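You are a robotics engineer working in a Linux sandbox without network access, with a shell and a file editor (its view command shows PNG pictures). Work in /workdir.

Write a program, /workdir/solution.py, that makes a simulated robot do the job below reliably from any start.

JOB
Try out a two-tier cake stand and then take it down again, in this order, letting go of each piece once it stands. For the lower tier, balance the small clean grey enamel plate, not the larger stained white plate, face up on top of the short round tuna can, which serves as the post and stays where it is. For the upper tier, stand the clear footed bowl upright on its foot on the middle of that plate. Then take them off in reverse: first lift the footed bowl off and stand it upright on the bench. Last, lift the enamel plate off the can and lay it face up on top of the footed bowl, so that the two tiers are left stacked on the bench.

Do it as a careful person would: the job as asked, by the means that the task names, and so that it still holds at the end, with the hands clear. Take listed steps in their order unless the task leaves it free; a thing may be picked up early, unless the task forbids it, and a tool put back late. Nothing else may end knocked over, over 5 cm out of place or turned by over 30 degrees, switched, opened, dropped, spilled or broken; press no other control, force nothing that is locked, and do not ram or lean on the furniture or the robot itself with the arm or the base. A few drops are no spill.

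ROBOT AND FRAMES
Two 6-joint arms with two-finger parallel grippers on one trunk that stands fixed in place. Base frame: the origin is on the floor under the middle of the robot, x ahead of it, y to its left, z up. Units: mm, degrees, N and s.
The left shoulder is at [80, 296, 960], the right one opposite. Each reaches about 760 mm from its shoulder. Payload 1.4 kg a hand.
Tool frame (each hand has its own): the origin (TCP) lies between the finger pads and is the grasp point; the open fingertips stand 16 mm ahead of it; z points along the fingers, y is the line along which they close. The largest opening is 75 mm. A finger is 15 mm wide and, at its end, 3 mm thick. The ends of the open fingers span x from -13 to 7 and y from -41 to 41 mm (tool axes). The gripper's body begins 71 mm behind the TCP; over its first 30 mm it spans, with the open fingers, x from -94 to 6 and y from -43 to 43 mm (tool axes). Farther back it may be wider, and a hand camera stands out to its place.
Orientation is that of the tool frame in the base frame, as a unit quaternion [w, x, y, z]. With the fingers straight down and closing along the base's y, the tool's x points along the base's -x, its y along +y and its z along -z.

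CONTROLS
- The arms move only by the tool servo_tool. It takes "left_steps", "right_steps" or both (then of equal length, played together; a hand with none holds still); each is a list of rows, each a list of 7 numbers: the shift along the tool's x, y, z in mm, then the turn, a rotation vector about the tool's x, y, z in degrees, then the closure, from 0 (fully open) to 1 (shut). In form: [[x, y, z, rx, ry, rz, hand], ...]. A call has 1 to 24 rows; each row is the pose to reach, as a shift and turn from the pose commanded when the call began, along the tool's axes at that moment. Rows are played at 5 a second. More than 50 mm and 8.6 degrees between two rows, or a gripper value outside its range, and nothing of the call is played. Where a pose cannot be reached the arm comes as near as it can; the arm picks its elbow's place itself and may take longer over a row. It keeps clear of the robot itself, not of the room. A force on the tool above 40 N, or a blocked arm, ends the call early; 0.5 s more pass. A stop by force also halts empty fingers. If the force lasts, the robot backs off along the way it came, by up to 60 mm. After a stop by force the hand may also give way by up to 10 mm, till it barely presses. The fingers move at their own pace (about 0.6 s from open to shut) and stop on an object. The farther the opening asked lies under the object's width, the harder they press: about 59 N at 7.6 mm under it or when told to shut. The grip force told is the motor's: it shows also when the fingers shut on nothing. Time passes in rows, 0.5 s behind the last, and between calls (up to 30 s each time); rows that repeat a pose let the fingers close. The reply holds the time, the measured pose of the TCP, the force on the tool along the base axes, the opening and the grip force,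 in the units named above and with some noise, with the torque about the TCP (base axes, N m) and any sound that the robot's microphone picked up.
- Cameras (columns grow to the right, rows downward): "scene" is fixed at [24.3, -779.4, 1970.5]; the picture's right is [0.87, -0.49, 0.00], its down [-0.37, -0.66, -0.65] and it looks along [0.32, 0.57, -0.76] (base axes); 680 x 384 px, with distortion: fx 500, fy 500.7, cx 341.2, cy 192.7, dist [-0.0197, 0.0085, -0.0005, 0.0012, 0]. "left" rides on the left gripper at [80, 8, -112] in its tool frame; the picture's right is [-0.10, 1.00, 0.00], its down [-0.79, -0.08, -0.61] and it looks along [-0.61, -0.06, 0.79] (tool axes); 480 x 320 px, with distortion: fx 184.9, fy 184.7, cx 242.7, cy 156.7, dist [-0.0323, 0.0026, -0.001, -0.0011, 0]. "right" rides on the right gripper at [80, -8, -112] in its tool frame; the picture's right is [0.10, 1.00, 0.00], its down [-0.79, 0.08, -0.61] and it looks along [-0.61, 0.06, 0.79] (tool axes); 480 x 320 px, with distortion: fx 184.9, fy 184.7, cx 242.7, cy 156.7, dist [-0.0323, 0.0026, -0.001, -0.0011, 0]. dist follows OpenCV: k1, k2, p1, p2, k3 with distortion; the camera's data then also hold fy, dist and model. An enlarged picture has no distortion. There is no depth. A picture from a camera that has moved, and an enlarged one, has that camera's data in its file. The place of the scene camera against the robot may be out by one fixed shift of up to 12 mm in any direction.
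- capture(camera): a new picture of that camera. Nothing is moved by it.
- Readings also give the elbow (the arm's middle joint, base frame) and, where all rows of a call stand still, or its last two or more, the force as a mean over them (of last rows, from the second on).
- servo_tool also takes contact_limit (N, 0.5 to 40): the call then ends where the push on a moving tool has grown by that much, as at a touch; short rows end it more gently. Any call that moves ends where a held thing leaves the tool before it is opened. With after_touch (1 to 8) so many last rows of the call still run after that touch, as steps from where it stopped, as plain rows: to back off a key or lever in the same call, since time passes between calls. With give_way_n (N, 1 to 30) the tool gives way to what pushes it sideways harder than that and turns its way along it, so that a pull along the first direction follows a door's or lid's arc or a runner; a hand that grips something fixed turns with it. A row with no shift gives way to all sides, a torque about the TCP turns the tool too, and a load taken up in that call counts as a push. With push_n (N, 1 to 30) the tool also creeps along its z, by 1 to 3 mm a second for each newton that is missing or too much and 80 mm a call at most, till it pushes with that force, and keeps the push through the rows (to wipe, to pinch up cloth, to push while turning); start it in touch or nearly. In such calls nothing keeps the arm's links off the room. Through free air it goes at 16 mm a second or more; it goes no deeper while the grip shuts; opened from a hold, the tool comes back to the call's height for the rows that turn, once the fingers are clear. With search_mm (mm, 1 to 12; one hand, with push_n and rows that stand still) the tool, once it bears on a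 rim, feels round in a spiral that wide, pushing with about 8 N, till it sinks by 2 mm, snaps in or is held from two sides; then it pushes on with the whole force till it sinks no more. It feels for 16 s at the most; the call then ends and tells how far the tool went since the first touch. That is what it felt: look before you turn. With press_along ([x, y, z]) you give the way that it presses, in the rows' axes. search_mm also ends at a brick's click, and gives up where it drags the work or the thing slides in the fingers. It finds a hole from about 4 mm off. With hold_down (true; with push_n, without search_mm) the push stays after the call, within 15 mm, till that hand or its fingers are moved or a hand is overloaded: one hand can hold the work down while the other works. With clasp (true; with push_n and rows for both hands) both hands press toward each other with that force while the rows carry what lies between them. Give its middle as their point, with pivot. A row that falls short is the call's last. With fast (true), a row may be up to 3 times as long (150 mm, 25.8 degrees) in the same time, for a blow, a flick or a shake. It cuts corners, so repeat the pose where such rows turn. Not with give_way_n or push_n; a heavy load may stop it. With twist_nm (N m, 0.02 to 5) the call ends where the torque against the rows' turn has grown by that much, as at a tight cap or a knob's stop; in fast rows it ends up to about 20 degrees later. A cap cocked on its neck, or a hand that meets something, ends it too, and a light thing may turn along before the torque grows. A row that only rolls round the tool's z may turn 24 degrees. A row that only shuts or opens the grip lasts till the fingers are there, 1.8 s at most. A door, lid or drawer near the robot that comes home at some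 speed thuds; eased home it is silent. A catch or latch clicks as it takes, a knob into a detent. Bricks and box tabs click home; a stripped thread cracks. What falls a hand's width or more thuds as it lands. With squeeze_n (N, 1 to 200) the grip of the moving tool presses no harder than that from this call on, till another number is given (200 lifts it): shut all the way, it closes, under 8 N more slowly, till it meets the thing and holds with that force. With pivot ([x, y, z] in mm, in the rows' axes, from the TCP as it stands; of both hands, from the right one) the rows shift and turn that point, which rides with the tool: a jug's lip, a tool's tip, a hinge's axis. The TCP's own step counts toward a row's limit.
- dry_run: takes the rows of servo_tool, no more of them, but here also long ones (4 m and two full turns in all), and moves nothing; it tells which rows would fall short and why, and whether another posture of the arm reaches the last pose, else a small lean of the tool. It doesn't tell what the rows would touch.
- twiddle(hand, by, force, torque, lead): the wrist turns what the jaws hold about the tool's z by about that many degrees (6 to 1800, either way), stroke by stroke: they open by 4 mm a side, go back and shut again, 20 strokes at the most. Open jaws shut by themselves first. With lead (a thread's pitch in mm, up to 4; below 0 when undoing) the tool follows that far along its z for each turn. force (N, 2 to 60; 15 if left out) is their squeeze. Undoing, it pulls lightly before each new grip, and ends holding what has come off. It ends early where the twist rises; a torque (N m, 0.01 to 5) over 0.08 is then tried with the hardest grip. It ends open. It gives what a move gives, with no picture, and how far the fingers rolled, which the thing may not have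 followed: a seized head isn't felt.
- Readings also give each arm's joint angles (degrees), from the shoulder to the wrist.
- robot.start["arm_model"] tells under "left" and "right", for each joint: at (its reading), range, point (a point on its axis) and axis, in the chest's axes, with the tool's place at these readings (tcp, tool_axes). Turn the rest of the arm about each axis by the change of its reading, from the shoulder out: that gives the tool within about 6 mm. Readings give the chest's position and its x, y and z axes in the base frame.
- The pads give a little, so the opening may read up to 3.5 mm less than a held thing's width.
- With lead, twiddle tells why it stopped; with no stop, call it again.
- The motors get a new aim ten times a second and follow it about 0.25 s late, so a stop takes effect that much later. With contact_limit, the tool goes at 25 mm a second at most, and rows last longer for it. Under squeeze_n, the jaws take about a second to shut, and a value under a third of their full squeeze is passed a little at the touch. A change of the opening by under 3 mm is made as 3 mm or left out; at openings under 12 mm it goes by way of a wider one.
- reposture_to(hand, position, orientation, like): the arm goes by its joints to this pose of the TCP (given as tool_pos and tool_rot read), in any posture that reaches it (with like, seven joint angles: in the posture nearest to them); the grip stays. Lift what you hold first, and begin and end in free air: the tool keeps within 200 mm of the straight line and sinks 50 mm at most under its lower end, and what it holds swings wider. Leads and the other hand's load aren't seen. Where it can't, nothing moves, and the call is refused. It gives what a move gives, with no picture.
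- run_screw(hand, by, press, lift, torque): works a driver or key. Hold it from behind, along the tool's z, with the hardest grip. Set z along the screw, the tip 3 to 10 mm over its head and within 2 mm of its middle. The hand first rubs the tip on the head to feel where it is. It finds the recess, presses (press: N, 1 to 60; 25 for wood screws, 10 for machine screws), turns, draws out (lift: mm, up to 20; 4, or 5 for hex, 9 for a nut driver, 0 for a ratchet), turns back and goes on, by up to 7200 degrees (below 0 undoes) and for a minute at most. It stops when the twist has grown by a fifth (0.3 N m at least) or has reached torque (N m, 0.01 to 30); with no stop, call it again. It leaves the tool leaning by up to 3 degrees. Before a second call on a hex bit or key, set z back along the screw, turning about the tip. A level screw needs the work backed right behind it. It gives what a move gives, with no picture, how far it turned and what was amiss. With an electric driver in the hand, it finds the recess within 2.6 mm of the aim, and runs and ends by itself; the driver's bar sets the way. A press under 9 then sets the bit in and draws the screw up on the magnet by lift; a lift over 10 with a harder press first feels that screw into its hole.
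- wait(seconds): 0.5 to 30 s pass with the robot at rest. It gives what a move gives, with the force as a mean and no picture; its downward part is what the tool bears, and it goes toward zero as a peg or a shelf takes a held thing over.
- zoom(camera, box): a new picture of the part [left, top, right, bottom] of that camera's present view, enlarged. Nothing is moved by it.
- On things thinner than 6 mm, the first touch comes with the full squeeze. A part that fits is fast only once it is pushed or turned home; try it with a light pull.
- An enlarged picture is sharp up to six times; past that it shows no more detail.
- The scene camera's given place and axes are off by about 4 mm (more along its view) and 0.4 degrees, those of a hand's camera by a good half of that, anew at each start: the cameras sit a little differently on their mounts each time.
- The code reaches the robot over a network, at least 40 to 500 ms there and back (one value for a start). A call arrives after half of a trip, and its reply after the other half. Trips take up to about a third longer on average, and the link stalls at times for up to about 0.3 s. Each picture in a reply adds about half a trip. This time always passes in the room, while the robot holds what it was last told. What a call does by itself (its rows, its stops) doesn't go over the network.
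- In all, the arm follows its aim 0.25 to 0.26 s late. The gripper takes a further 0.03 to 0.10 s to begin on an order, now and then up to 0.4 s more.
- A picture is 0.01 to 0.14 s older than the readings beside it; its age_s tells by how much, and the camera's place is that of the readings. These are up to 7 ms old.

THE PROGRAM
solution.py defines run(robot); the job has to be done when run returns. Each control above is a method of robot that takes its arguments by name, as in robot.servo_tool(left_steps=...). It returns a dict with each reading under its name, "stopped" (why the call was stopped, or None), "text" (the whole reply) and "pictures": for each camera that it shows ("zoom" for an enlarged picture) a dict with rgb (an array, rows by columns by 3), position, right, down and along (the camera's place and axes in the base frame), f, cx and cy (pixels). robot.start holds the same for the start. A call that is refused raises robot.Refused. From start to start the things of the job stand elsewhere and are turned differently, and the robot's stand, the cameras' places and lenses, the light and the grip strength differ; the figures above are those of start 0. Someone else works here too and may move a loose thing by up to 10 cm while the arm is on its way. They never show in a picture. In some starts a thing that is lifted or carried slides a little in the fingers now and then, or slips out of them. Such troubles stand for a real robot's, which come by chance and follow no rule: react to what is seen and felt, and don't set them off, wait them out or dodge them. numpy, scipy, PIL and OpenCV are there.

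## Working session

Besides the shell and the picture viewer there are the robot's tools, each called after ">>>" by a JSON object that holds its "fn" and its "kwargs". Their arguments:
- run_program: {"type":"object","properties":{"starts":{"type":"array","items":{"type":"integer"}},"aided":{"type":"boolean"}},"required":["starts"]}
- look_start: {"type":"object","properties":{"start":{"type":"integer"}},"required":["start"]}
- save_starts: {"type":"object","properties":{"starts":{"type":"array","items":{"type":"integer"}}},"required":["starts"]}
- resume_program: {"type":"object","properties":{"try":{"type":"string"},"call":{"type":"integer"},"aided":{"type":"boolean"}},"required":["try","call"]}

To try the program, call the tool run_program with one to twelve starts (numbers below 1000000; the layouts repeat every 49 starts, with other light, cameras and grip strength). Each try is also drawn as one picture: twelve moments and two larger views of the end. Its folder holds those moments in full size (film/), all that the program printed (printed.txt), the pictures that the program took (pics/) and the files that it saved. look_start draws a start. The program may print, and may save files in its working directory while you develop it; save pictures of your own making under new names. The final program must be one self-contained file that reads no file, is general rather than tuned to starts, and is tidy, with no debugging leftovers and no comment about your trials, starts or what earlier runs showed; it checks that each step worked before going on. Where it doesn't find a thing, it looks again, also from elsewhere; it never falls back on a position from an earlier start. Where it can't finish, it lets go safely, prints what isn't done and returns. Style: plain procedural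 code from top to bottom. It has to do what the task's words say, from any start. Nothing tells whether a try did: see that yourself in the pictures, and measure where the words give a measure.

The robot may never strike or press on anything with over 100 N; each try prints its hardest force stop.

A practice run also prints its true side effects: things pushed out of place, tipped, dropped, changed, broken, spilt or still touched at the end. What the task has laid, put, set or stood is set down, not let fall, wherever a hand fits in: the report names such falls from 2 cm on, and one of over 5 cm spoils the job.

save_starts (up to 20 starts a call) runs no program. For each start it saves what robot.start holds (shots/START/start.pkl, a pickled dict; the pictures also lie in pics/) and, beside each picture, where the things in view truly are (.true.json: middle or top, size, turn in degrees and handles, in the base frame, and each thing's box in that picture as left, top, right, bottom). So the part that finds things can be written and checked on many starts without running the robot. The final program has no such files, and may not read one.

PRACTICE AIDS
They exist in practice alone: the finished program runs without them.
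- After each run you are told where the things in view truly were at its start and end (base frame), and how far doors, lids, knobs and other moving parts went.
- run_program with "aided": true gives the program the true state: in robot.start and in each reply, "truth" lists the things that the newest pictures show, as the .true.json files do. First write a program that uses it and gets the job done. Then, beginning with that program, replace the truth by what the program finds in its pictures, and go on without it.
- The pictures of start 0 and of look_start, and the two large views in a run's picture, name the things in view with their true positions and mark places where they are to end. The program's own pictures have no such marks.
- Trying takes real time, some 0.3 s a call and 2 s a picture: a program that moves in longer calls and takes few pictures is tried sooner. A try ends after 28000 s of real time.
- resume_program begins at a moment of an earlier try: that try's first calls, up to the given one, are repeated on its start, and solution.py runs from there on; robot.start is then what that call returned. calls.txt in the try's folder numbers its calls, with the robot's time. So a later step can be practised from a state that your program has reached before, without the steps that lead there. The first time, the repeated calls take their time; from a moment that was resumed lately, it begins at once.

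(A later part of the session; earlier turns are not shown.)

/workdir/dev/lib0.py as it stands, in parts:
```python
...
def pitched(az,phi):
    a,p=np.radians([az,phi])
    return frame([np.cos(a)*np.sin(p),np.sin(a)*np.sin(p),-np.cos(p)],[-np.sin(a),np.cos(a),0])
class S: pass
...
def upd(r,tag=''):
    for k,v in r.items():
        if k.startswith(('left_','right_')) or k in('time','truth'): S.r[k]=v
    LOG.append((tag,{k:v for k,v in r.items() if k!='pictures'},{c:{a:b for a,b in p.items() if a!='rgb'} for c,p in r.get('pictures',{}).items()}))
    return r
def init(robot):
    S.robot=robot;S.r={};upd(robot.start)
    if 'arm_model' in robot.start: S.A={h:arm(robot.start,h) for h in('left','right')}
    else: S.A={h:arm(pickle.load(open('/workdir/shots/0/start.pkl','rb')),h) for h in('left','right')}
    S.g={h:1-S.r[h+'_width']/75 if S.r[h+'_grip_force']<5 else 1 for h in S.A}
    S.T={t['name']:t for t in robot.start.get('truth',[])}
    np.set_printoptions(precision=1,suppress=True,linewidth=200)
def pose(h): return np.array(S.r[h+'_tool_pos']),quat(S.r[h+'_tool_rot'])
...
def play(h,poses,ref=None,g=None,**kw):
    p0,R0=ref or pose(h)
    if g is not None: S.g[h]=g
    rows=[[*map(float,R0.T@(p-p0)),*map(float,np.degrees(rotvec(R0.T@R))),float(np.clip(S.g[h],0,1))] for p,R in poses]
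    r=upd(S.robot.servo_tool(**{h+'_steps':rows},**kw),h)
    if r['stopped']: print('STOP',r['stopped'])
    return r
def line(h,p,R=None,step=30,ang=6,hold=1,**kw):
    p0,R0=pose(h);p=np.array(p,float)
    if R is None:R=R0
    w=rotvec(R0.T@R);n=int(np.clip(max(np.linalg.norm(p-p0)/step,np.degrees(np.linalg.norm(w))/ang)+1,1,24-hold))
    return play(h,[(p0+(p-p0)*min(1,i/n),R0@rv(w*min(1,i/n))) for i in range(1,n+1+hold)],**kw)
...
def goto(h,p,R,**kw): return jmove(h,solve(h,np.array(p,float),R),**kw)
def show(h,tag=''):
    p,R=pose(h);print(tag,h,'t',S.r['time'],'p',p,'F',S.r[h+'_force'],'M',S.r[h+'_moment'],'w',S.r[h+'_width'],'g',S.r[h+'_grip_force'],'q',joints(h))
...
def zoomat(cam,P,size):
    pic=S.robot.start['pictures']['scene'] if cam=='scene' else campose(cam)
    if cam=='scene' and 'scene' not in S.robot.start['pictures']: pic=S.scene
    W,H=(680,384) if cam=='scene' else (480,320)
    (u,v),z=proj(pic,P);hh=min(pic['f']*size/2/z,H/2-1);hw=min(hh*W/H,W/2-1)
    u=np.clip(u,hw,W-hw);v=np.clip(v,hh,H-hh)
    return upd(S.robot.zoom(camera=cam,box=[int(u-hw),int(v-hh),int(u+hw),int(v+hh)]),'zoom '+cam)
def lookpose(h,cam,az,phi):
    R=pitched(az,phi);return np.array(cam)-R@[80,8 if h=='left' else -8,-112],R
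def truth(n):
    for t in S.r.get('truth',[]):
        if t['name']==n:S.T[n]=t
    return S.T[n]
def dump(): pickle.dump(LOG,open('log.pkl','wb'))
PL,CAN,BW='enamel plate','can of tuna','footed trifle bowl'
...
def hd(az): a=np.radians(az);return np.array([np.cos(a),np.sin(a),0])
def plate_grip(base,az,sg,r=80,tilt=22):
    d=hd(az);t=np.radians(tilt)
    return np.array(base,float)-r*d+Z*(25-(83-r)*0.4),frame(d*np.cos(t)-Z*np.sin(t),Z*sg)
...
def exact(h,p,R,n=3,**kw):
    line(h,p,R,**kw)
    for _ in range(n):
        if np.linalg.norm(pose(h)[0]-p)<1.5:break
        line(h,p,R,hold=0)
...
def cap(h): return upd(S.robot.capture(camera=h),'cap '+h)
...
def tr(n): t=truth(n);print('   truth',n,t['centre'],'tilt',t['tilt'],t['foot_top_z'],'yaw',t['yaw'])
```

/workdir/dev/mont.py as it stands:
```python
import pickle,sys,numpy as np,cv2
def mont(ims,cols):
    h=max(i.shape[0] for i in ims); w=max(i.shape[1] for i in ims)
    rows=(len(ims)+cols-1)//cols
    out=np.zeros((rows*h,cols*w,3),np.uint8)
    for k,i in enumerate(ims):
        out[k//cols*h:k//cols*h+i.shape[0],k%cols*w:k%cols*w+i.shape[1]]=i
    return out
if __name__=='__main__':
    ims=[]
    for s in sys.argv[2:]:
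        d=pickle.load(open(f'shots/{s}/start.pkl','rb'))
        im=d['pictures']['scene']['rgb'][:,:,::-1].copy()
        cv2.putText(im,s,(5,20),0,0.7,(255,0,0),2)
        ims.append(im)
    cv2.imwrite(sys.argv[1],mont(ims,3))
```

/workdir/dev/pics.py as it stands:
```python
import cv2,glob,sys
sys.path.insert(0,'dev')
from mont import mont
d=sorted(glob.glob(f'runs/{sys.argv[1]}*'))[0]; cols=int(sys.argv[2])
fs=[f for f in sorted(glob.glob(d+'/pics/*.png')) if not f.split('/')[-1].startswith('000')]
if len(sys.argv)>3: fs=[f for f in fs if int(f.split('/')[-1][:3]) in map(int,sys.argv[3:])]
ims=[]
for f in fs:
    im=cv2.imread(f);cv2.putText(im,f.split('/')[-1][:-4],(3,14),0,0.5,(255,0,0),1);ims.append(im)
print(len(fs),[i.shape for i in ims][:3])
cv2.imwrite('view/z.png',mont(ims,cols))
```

```bash
cd /workdir; python dev/pics.py 008 4; cat runs/008*/printed.txt | cut -c1-150
```

```text
19 [(320, 480, 3), (320, 480, 3), (320, 480, 3)]
 right t 9.6 p [ 376.8 -364.3 1133.2] F [0.1, -1.5, 2.3] M [-0.02, 0.04, 0.0] w 75.0 g 0.2 q [-16.9 -22.7 103.3  43.6  80.1   2.7]
 right t 13.5 p [ 400.8 -364.8 1076.4] F [0.8, -0.8, 0.0] M [0.06, 0.05, -0.06] w 75.0 g 0.0 q [-15.4 -20.2 114.3  31.4  81.1   3.5]
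 right t 17.3 p [ 450.7 -368.5 1044.9] F [0.1, -0.1, 2.8] M [-0.01, 0.03, 0.01] w 53.0 g 0.1 q [-13.5 -10.2 114.6  20.5  82.7   4.5]
   truth footed trifle bowl [465.0, -284.0, 978.0] tilt 0 [900.0, 1057.0] yaw -39.0
shut right t 19.1 p [ 451.6 -367.1 1045.5] F [0.3, -0.6, 1.3] M [0.07, 0.23, 0.02] w 3.1 g 58.8 q [-13.6 -10.2 114.6  20.3  82.    4.6]
   truth footed trifle bowl [460.0, -283.0, 979.0] tilt 1 [899.0, 1060.0] yaw -35.0
w right t 20.8 p [ 451.6 -367.1 1045.6] F [0.8, 0.3, 1.2] M [0.02, 0.2, 0.01] w 3.1 g 58.9 q [-13.6 -10.2 114.6  20.3  82.    4.6]
lift right t 23.4 p [ 447.9 -368.  1110.8] F [-3.2, 0.9, -5.0] M [-0.11, -0.04, 0.02] w 2.3 g 59.1 q [-13.5  -7.1  95.1  39.3  82.6   4. ]
   truth footed trifle bowl [453.0, -285.0, 1025.0] tilt 3 [941.0, 1108.0] yaw -35.0
w right t 27.2 p [ 448.  -368.1 1111.1] F [-1.4, 2.1, -4.4] M [-0.1, -0.06, 0.05] w 2.3 g 58.8 q [-13.5  -7.1  95.1  39.3  82.6   4. ]
   truth footed trifle bowl [454.0, -285.0, 1025.0] tilt 3 [941.0, 1109.0] yaw -35.0
down right t 30.0 p [ 450.9 -368.  1066. ] F [3.7, -1.5, 1.1] M [-0.07, 0.12, 0.05] w 2.3 g 58.8 q [-13.4 -10.2 109.8  25.   82.7   4.5]
   truth footed trifle bowl [461.0, -285.0, 980.0] tilt 1 [898.0, 1061.0] yaw -35.0
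d right t 31.4 p [ 451.6 -368.3 1064.8] F [3.6, 0.4, 3.4] M [-0.02, 0.24, 0.07] w 2.3 g 59.4 q [-13.5 -10.2 110.4  24.3  82.7   4.6]
d right t 32.6 p [ 452.7 -368.5 1063.9] F [3.3, -2.0, 4.0] M [0.03, 0.37, 0.1] w 2.3 g 59.2 q [-13.5 -10.3 110.9  23.3  82.6   4.6]
d right t 33.8 p [ 452.5 -368.7 1063.7] F [2.6, -1.6, 3.9] M [0.06, 0.45, 0.09] w 2.3 g 59.1 q [-13.5 -10.7 111.7  22.4  82.5   4.6]
d right t 35.0 p [ 454.3 -369.  1063. ] F [2.0, -1.1, 4.0] M [0.09, 0.42, 0.09] w 2.3 g 59.5 q [-13.5 -10.8 112.4  21.1  82.5   4.7]
d right t 36.2 p [ 456.5 -369.3 1061.8] F [1.8, -0.7, 5.3] M [0.03, 0.47, 0.04] w 2.2 g 59.3 q [-13.6 -10.8 113.3  19.5  82.4   4.7]
d right t 37.4 p [ 456.7 -368.8 1061.8] F [2.2, -1.1, 5.9] M [0.11, 0.43, 0.12] w 2.2 g 59.5 q [-13.5 -11.3 114.2  18.2  82.3   4.8]
d right t 38.7 p [ 457.6 -368.7 1061.6] F [0.7, -1.1, 5.8] M [0.07, 0.39, 0.09] w 2.2 g 59.0 q [-13.5 -11.5 115.   17.   82.3   4.9]
d right t 39.9 p [ 459.7 -369.  1061.7] F [0.9, -0.9, 6.2] M [0.02, 0.43, 0.03] w 2.2 g 58.9 q [-13.5 -11.5 115.6  15.6  82.3   5. ]
   truth footed trifle bowl [469.0, -284.0, 979.0] tilt 0 [900.0, 1057.0] yaw -35.0
open right t 41.6 p [ 454.7 -367.8 1045.2] F [-0.8, 0.1, -0.7] M [-0.04, -0.06, -0.03] w 52.3 g 0.0 q [-13.5 -11.  117.   16.3  82.2   5.1]
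   truth footed trifle bowl [469.0, -284.0, 978.0] tilt 0 [900.0, 1057.0] yaw -35.0
 left t 48.7 p [ 321.9  225.2 1047. ] F [1.9, -0.5, 1.7] M [0.01, 0.05, -0.03] w 24.3 g 0.0 q [ 47.6 -41.8 147.7  14.9 133.  -67.7]
 left t 52.1 p [318.1 227.  945.7] F [0.9, -1.3, -1.5] M [0.0, -0.02, -0.03] w 24.3 g 0.0 q [ 48.5 -31.2 168.7 -16.4 134.1 -67.4]
 left t 54.2 p [347.1 225.5 935.1] F [-1.5, 1.0, 1.4] M [0.04, 0.03, 0.04] w 24.3 g 0.1 q [ 41.6 -19.5 167.6 -29.9 127.8 -71.6]
 left t 58.6 p [375.3 225.3 925. ] F [1.4, -3.0, -2.5] M [-0.03, -0.06, 0.02] w 24.3 g 0.1 q [ 36.4  -8.2 165.3 -40.8 123.2 -75. ]
   truth enamel plate [454.0, 226.0, 913.0] tilt 0 [900.0, 926.0] yaw -85.0
shut left t 60.2 p [376.3 224.9 927.4] F [0.8, -2.3, 0.1] M [0.0, -0.05, 0.02] w 4.1 g 59.3 q [ 36.3  -8.2 165.3 -41.6 123.4 -75.1]
   truth enamel plate [454.0, 225.0, 914.0] tilt 2 [899.0, 930.0] yaw -86.0
lift left t 63.4 p [ 372.5  227.2 1010.6] F [-1.2, -1.0, -3.2] M [-0.03, -0.02, 0.05] w 4.0 g 58.8 q [ 36.2 -28.4 150.4  -3.  122.7 -75. ]
   truth enamel plate [448.0, 228.0, 992.0] tilt 5 [968.0, 1016.0] yaw -86.0
over left t 67.5 p [ 367.5   33.3 1010.9] F [-1.5, 1.8, -2.2] M [0.08, 0.12, 0.02] w 4.0 g 58.7 q [ 51.3 -11.8 142.9 -18.4 100.5 -85.9]
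   truth enamel plate [425.0, -13.0, 995.0] tilt 3 [976.0, 1014.0] yaw -125.0
over left t 69.5 p [368.6  32.6 987.3] F [1.6, -3.2, 1.2] M [0.13, 0.15, 0.06] w 4.0 g 58.7 q [ 51.2  -8.  146.6 -26.5 100.4 -85.7]
   truth enamel plate [426.0, -14.0, 972.0] tilt 3 [954.0, 990.0] yaw -126.0
```

View /workdir/view/z.png

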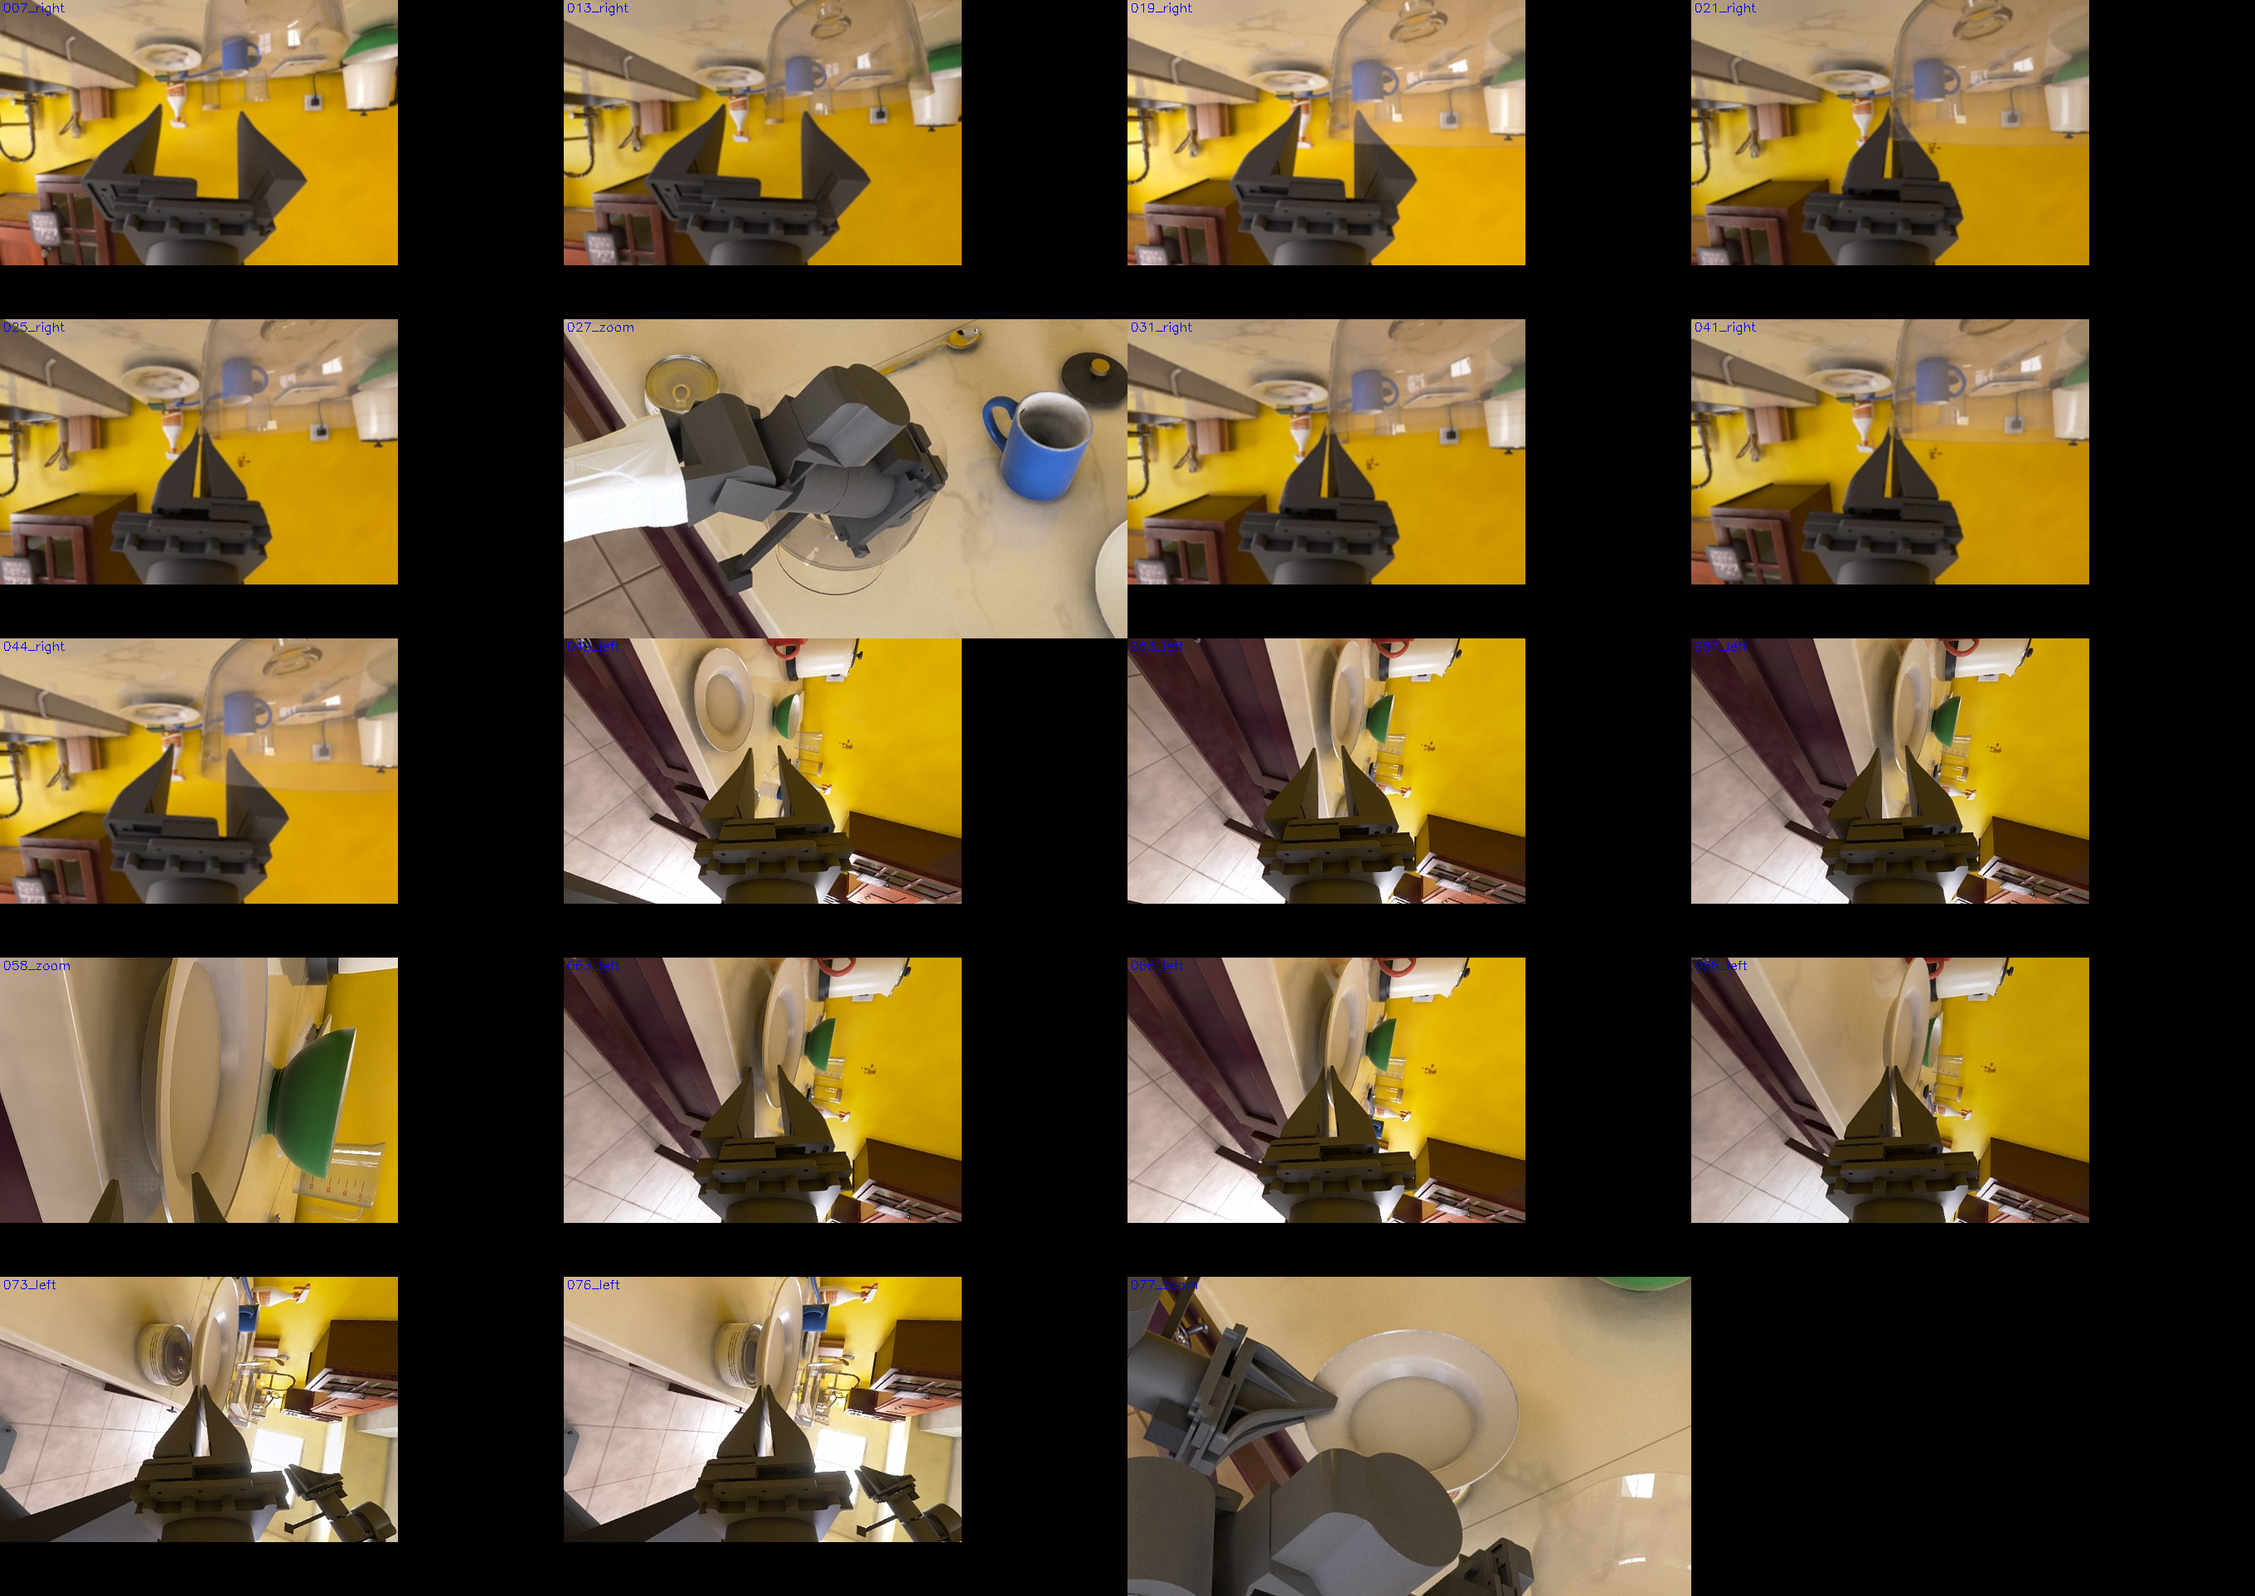

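```bash
cd /workdir; tail -3 runs/008*/calls.txt; cat > dev/e1.py <<'E'
def run(robot):
    init(robot)
    B=np.array([469,-284,900.])
    h='right'
    goto(h,*lookpose(h,[230,-480,1100],40,70))
    h='left'
    line(h,pose(h)[0]+Z*150)
    p,R=plate_grip(B+Z*165,-55,1,tilt=19)
    goto(h,p+Z*10,R);cap('right');tr(PL);tr(BW)
    for k in range(4):
        t=truth(PL);b=truth(BW);d=np.array(b['centre'])-t['centre'];d[2]=1062-t['centre'][2]
        print(d)
        if np.abs(d).max()<1.5:break
        exact(h,pose(h)[0]+d,R);cap('right');tr(PL)
    show(h);cap(h);zoomat('right',B+Z*150,170)
    for k in range(5):
        line(h,pose(h)[0]-Z*4,hold=2);show(h);zoomat('right',B+Z*150,170);tr(PL);tr(BW)
    dump()
E
cat dev/lib0.py dev/e1.py > solution.py
```

```text
64 69.5 s servo_tool
65 69.7 s capture
66 69.8 s zoom
```

>>> {"fn": "resume_program", "kwargs": {"try": "008_start0", "call": 66, "aided": true}}

```text
start 0: the program ran to its end; ended at 95 s after 30 calls; force stops 0; side effects: enamel plate is still touched; trifle bowl is still touched; picture: runs/009_start0/film.png
truly, at the start (base frame, mm): enamel plate middle [454.0, 226.0, 913.0], turned -85.0 degrees; can of tuna middle [429.0, -18.0, 919.0], turned -30.0 degrees; footed trifle bowl middle [465.0, -284.0, 978.0], turned -39.0 degrees; tiled bench top [760.0, 20.0, 900.0], turned -90.0 degrees; cutlery drawer middle [586.0, -305.0, 746.0], slid to 0.1 (shut 0.0, open 380.0); towel drawer middle [586.0, 345.0, 746.0], slid to 0.0 (shut 0.0, open 380.0); mug middle [700.0, 320.0, 947.0], turned -120.0 degrees; mug middle [710.0, -280.0, 947.0], turned 110.0 degrees; cereal bowl middle [720.0, 100.0, 934.0], turned -90.0 degrees
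truly, at the end (base frame, mm): enamel plate middle [469.0, -283.0, 1058.0], turned -140.0 degrees; can of tuna middle [429.0, -18.0, 919.0], turned -30.0 degrees; footed trifle bowl middle [469.0, -284.0, 978.0], turned -35.0 degrees; tiled bench top [760.0, 20.0, 900.0], turned -90.0 degrees; mug middle [710.0, -280.0, 947.0], turned 110.0 degrees; cutlery drawer middle [586.0, -305.0, 746.0], slid to 0.1 (shut 0.0, open 380.0); teaspoon middle [720.0, -100.0, 907.0], turned -5.0 degrees
truly, parts that move: cutlery drawer slides from 0 (shut) to 380 (open) mm: 0.1 at the start, 0.1 to 0.1 on the way, 0.1 at the end; towel drawer slides from 0 (shut) to 380 (open) mm: 0 at the start, 0 to 0 on the way, 0 at the end
IK fail 20.587957250317615 [ 326.4 -388.6 1136.9]
   truth enamel plate [473.0, -268.0, 1095.0] tilt 3 [1078.0, 1113.0] yaw -139.0
   truth footed trifle bowl [469.0, -284.0, 978.0] tilt 0 [900.0, 1057.0] yaw -35.0
[ -4. -16. -33.]
   truth enamel plate [469.0, -286.0, 1057.0] tilt 2 [1040.0, 1075.0] yaw -140.0
[0. 2. 5.]
   truth enamel plate [467.0, -285.0, 1064.0] tilt 2 [1047.0, 1082.0] yaw -140.0
[ 2.  1. -2.]
   truth enamel plate [467.0, -284.0, 1062.0] tilt 2 [1045.0, 1080.0] yaw -140.0
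[2. 0. 0.]
   truth enamel plate [468.0, -283.0, 1062.0] tilt 2 [1045.0, 1080.0] yaw -140.0
 left t 87.2 p [ 423.8 -224.3 1077.6] F [-2.9, 4.6, -2.8] M [0.03, 0.07, 0.05] w 4.0 g 59.4 q [ 60.6  32.6  77.2  -0.8  95.4 -88. ]
 left t 89.0 p [ 423.9 -224.5 1079.2] F [0.3, -3.0, -0.4] M [0.13, 0.08, 0.04] w 4.0 g 59.0 q [ 60.6  32.6  77.2  -1.2  95.4 -88. ]
   truth enamel plate [469.0, -284.0, 1064.0] tilt 3 [1046.0, 1082.0] yaw -140.0
   truth footed trifle bowl [469.0, -284.0, 978.0] tilt 0 [900.0, 1057.0] yaw -35.0
 left t 90.4 p [ 424.  -224.8 1078.5] F [1.7, -3.5, -0.4] M [0.11, 0.11, 0.06] w 4.0 g 59.3 q [ 60.6  32.6  77.8  -2.1  95.4 -88.1]
   truth enamel plate [469.0, -284.0, 1064.0] tilt 3 [1046.0, 1083.0] yaw -140.0
   truth footed trifle bowl [469.0, -284.0, 978.0] tilt 0 [900.0, 1057.0] yaw -35.0
 left t 91.8 p [ 423.9 -224.7 1076. ] F [1.1, -1.8, 0.8] M [0.12, 0.11, 0.0] w 4.0 g 59.5 q [ 60.6  32.6  78.4  -2.9  95.4 -88. ]
   truth enamel plate [469.0, -284.0, 1062.0] tilt 3 [1043.0, 1081.0] yaw -140.0
   truth footed trifle bowl [469.0, -284.0, 978.0] tilt 0 [900.0, 1057.0] yaw -35.0
 left t 93.1 p [ 424.2 -224.2 1073.3] F [1.0, -2.2, 0.8] M [0.14, 0.14, 0.05] w 4.0 g 59.3 q [ 60.5  32.6  79.2  -3.9  95.4 -88.1]
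   truth enamel plate [469.0, -283.0, 1059.0] tilt 3 [1040.0, 1078.0] yaw -140.0
   truth footed trifle bowl [469.0, -284.0, 978.0] tilt 0 [900.0, 1057.0] yaw -35.0
 left t 94.5 p [ 424.1 -224.1 1071.1] F [0.8, -1.2, 1.2] M [0.16, 0.13, 0.04] w 4.0 g 59.1 q [ 60.5  32.6  79.9  -4.8  95.4 -88.1]
   truth enamel plate [469.0, -283.0, 1058.0] tilt 3 [1039.0, 1077.0] yaw -140.0
   truth footed trifle bowl [469.0, -284.0, 978.0] tilt 0 [900.0, 1057.0] yaw -35.0
```

```bash
cd /workdir; ls runs/009*/pics | grep png | tr '\n' ' '; tail -3 runs/009*/calls.txt; python dev/pics.py 009 4
```

```text
078_zoom.png 083_right.png 089_right.png 095_right.png 097_right.png 099_right.png 100_left.png 101_zoom.png 103_zoom.png 106_zoom.png 108_zoom.png 110_zoom.png 113_zoom.png 94 93.2 s zoom
95 94.5 s servo_tool
96 94.6 s zoom
13 [(385, 680, 3), (320, 480, 3), (320, 480, 3)]
```

View /workdir/view/z.png

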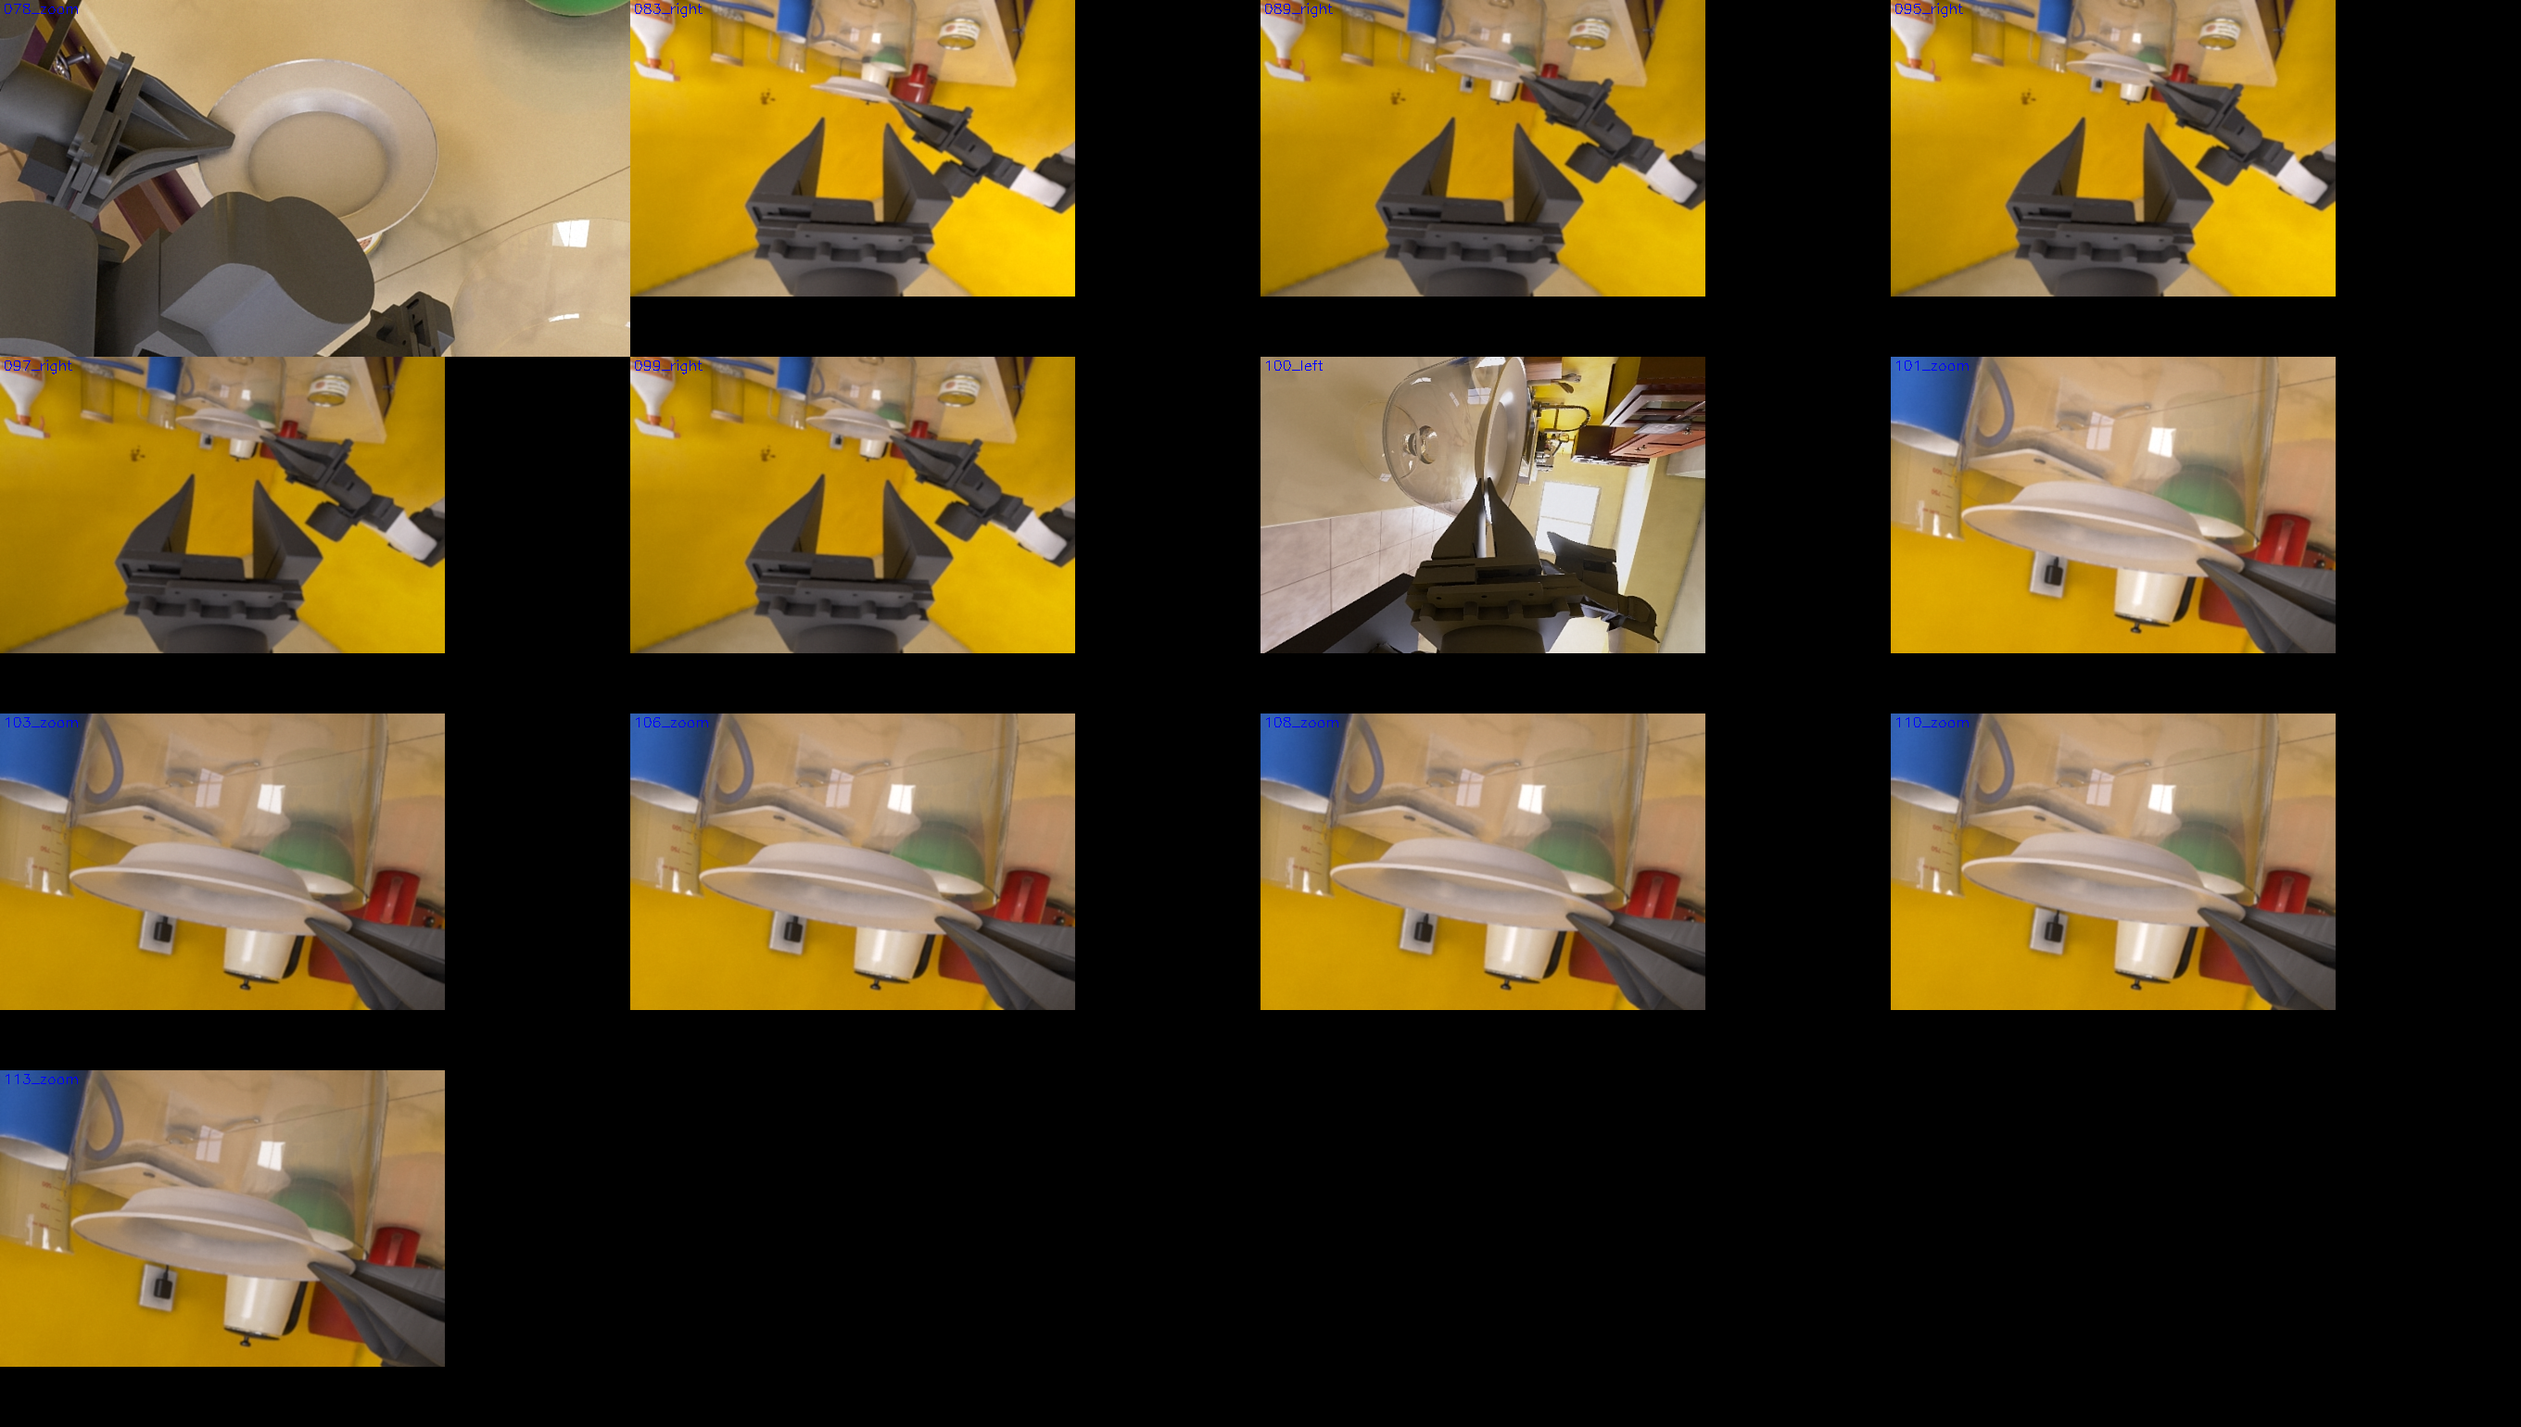

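```bash
cd /workdir; cat > dev/pics.py <<'E'
import cv2,glob,sys
sys.path.insert(0,'dev')
from mont import mont
d=sorted(glob.glob(f'runs/{sys.argv[1]}*'))[0]; cols=int(sys.argv[2])
fs=[f for f in sorted(glob.glob(d+'/pics/*.png')) if not f.split('/')[-1].startswith('000')]
if len(sys.argv)>3:
    fs=fs[int(sys.argv[3]):] if sys.argv[3][0]=='-' else [f for f in fs if int(f.split('/')[-1][:3]) in map(int,sys.argv[3:])]
ims=[]
for f in fs:
    im=cv2.imread(f);im=cv2.resize(im,(400,400*im.shape[0]//im.shape[1]),interpolation=cv2.INTER_AREA)
    if im.shape[0]>250: im=im[::-1,::-1].copy()
    cv2.putText(im,f.split('/')[-1][:-4],(3,14),0,0.5,(255,0,0),1);ims.append(im)
cv2.imwrite('view/z.png',mont(ims,cols))
E
cat > dev/e1.py <<'E'
def run(robot):
    init(robot)
    B=np.array([469,-284,900.])
    h='left'
    def st(t): show(h,t);zoomat('right',B+Z*150,170);tr(PL);tr(BW)
    p,R=pose(h)
    play(h,[(p+R[:,1]*3,R)]*3,g=1-11/75);st('open')
    for k in range(4):
        line(h,pose(h)[0]-R[:,2]*8,hold=1);st('back')
    line(h,pose(h)[0]-R[:,2]*40,hold=1);st('back')
    upd(robot.wait(seconds=3));st('w')
    dump()
E
cat dev/lib0.py dev/e1.py > solution.py
```

```text
(no output)
```

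>>> {"fn": "resume_program", "kwargs": {"try": "009_start0", "call": 96, "aided": true}}

```text
start 0: the program ran to its end; ended at 106 s after 14 calls; force stops 0; side effects: none; picture: runs/010_start0/film.png
truly, at the start (base frame, mm): enamel plate middle [454.0, 226.0, 913.0], turned -85.0 degrees; can of tuna middle [429.0, -18.0, 919.0], turned -30.0 degrees; footed trifle bowl middle [465.0, -284.0, 978.0], turned -39.0 degrees; tiled bench top [760.0, 20.0, 900.0], turned -90.0 degrees; cutlery drawer middle [586.0, -305.0, 746.0], slid to 0.1 (shut 0.0, open 380.0); towel drawer middle [586.0, 345.0, 746.0], slid to 0.0 (shut 0.0, open 380.0); mug middle [700.0, 320.0, 947.0], turned -120.0 degrees; mug middle [710.0, -280.0, 947.0], turned 110.0 degrees; cereal bowl middle [720.0, 100.0, 934.0], turned -90.0 degrees
truly, at the end (base frame, mm): enamel plate middle [468.0, -274.0, 1032.0], turned -143.0 degrees; can of tuna middle [429.0, -18.0, 919.0], turned -30.0 degrees; footed trifle bowl middle [469.0, -283.0, 978.0], turned -35.0 degrees; tiled bench top [760.0, 20.0, 900.0], turned -90.0 degrees; mug middle [710.0, -280.0, 947.0], turned 110.0 degrees; teaspoon middle [720.0, -100.0, 907.0], turned -5.0 degrees; cutlery drawer middle [586.0, -305.0, 746.0], slid to 0.1 (shut 0.0, open 380.0)
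truly, parts that move: cutlery drawer slides from 0 (shut) to 380 (open) mm: 0.1 at the start, 0.1 to 0.1 on the way, 0.1 at the end; towel drawer slides from 0 (shut) to 380 (open) mm: 0 at the start, 0 to 0 on the way, 0 at the end
open left t 95.9 p [ 425.  -225.4 1075.3] F [-0.2, 1.3, -2.1] M [-0.02, 0.02, 0.01] w 11.0 g 0.2 q [ 60.5  32.6  79.8  -5.9  95.2 -88. ]
   truth enamel plate [476.0, -286.0, 1052.0] tilt 2 [1035.0, 1070.0] yaw -139.0
   truth footed trifle bowl [469.0, -284.0, 978.0] tilt 0 [900.0, 1057.0] yaw -35.0
back left t 97.1 p [ 422.6 -221.8 1075. ] F [1.3, -1.1, -0.3] M [0.08, 0.01, 0.03] w 11.0 g 0.2 q [ 60.5  31.6  81.3  -6.2  95.2 -88.1]
   truth enamel plate [473.0, -283.0, 1051.0] tilt 2 [1035.0, 1068.0] yaw -139.0
   truth footed trifle bowl [469.0, -284.0, 978.0] tilt 0 [900.0, 1057.0] yaw -35.0
back left t 98.3 p [ 418.9 -215.1 1076.3] F [3.6, -8.1, 0.7] M [0.1, 0.1, 0.02] w 11.3 g 2.2 q [ 60.5  29.8  83.5  -6.4  95.2 -88.1]
   truth enamel plate [468.0, -275.0, 1032.0] tilt 23 [975.0, 1089.0] yaw -143.0
   truth footed trifle bowl [469.0, -283.0, 979.0] tilt 0 [900.0, 1057.0] yaw -35.0
back left t 99.5 p [ 414.2 -207.9 1083.1] F [3.9, -4.4, 0.5] M [0.05, 0.04, 0.02] w 11.0 g 0.5 q [ 60.5  27.6  85.7  -6.7  95.2 -88.1]
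   truth enamel plate [468.0, -274.0, 1032.0] tilt 23 [975.0, 1090.0] yaw -143.0
   truth footed trifle bowl [469.0, -283.0, 978.0] tilt 0 [900.0, 1057.0] yaw -35.0
back left t 100.7 p [ 409.6 -202.  1086.8] F [5.6, -8.0, 0.4] M [0.09, 0.08, 0.02] w 10.9 g 0.0 q [ 60.7  25.8  87.8  -7.2  95.2 -88.1]
   truth enamel plate [468.0, -274.0, 1032.0] tilt 23 [975.0, 1089.0] yaw -143.0
   truth footed trifle bowl [469.0, -283.0, 978.0] tilt 0 [900.0, 1057.0] yaw -35.0
back left t 102.0 p [ 388.1 -169.8 1101.1] F [2.8, -3.3, 0.8] M [0.04, 0.04, -0.04] w 10.9 g 0.0 q [ 61.1  16.8  97.3  -7.9  95.7 -88.1]
   truth enamel plate [468.0, -274.0, 1032.0] tilt 23 [975.0, 1089.0] yaw -143.0
   truth footed trifle bowl [469.0, -283.0, 978.0] tilt 0 [900.0, 1057.0] yaw -35.0
w left t 105.8 p [ 387.9 -169.8 1101. ] F [2.5, -4.2, 1.1] M [0.05, 0.08, -0.04] w 10.9 g 0.1 q [ 61.1  16.8  97.3  -7.9  95.7 -88.1]
   truth enamel plate [468.0, -274.0, 1032.0] tilt 23 [975.0, 1089.0] yaw -143.0
   truth footed trifle bowl [469.0, -283.0, 978.0] tilt 0 [900.0, 1057.0] yaw -35.0
```

```bash
cd /workdir; python dev/pics.py 010 4; cut -c1-110 runs/010*/printed.txt | grep -v trifle | head -6
```

```text
open left t 95.9 p [ 425.  -225.4 1075.3] F [-0.2, 1.3, -2.1] M [-0.02, 0.02, 0.01] w 11.0 g 0.2 q [ 60.5  32.
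   truth enamel plate [476.0, -286.0, 1052.0] tilt 2 [1035.0, 1070.0] yaw -139.0
back left t 97.1 p [ 422.6 -221.8 1075. ] F [1.3, -1.1, -0.3] M [0.08, 0.01, 0.03] w 11.0 g 0.2 q [ 60.5  31.6
   truth enamel plate [473.0, -283.0, 1051.0] tilt 2 [1035.0, 1068.0] yaw -139.0
back left t 98.3 p [ 418.9 -215.1 1076.3] F [3.6, -8.1, 0.7] M [0.1, 0.1, 0.02] w 11.3 g 2.2 q [ 60.5  29.8  8
   truth enamel plate [468.0, -275.0, 1032.0] tilt 23 [975.0, 1089.0] yaw -143.0
```

View /workdir/view/z.png

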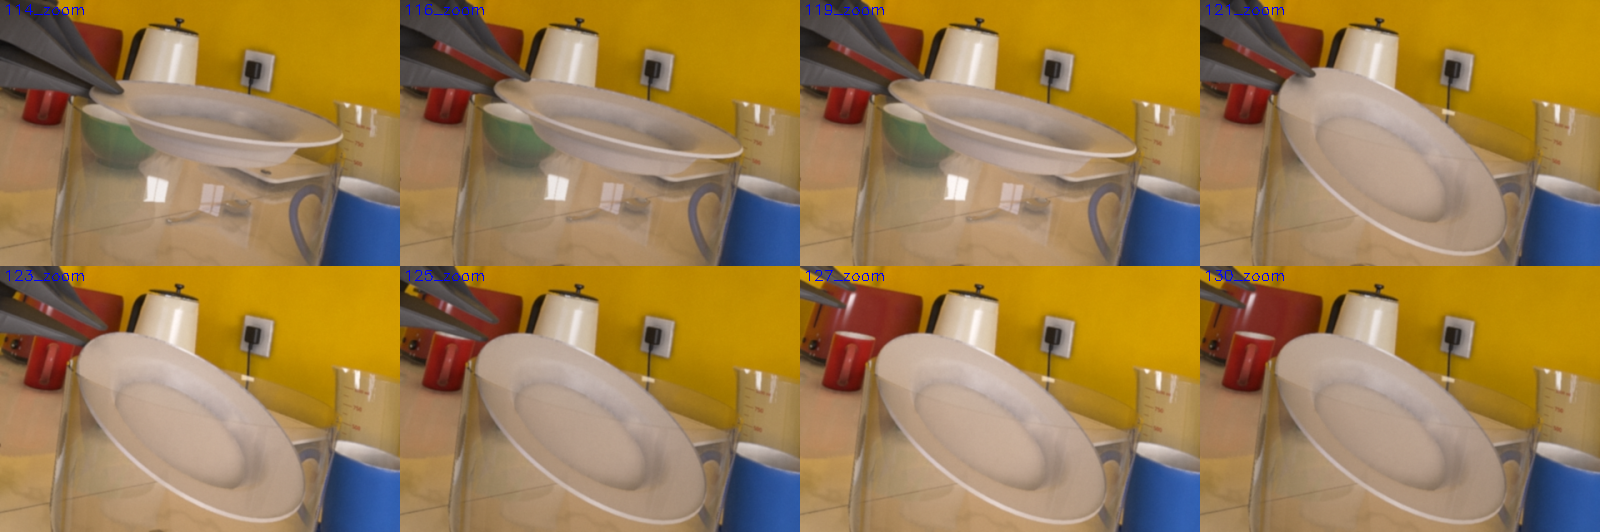

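```bash
cd /workdir; tail -1 runs/010*/calls.txt; cat > dev/e1.py <<'E'
def run(robot):
    init(robot)
    B=np.array([469,-283,900.])
    h='left'
    line(h,pose(h)[0]-pose(h)[1][:,2]*110)
    h='right'
    def st(t): zoomat('left',B+Z*150,190);print(t,pose(h)[0],S.r[h+'_force']);tr(PL);print('      B',truth(BW)['centre'],truth(BW)['tilt'])
    R=pitched(5,40);tip=R@[-3,0,16]
    c=B+hd(105)*64
    goto(h,[330,-350,1180],pitched(0,50),g=1)
    goto(h,c+Z*200-tip,R)
    exact(h,c+Z*175-tip,R);st('over')
    for k in range(9):
        line(h,pose(h)[0]-Z*5,hold=1);st('dn')
    line(h,pose(h)[0]+Z*50,hold=1);st('up')
    dump()
E
cat dev/lib0.py dev/e1.py > solution.py
```

```text
110 105.9 s zoom
```

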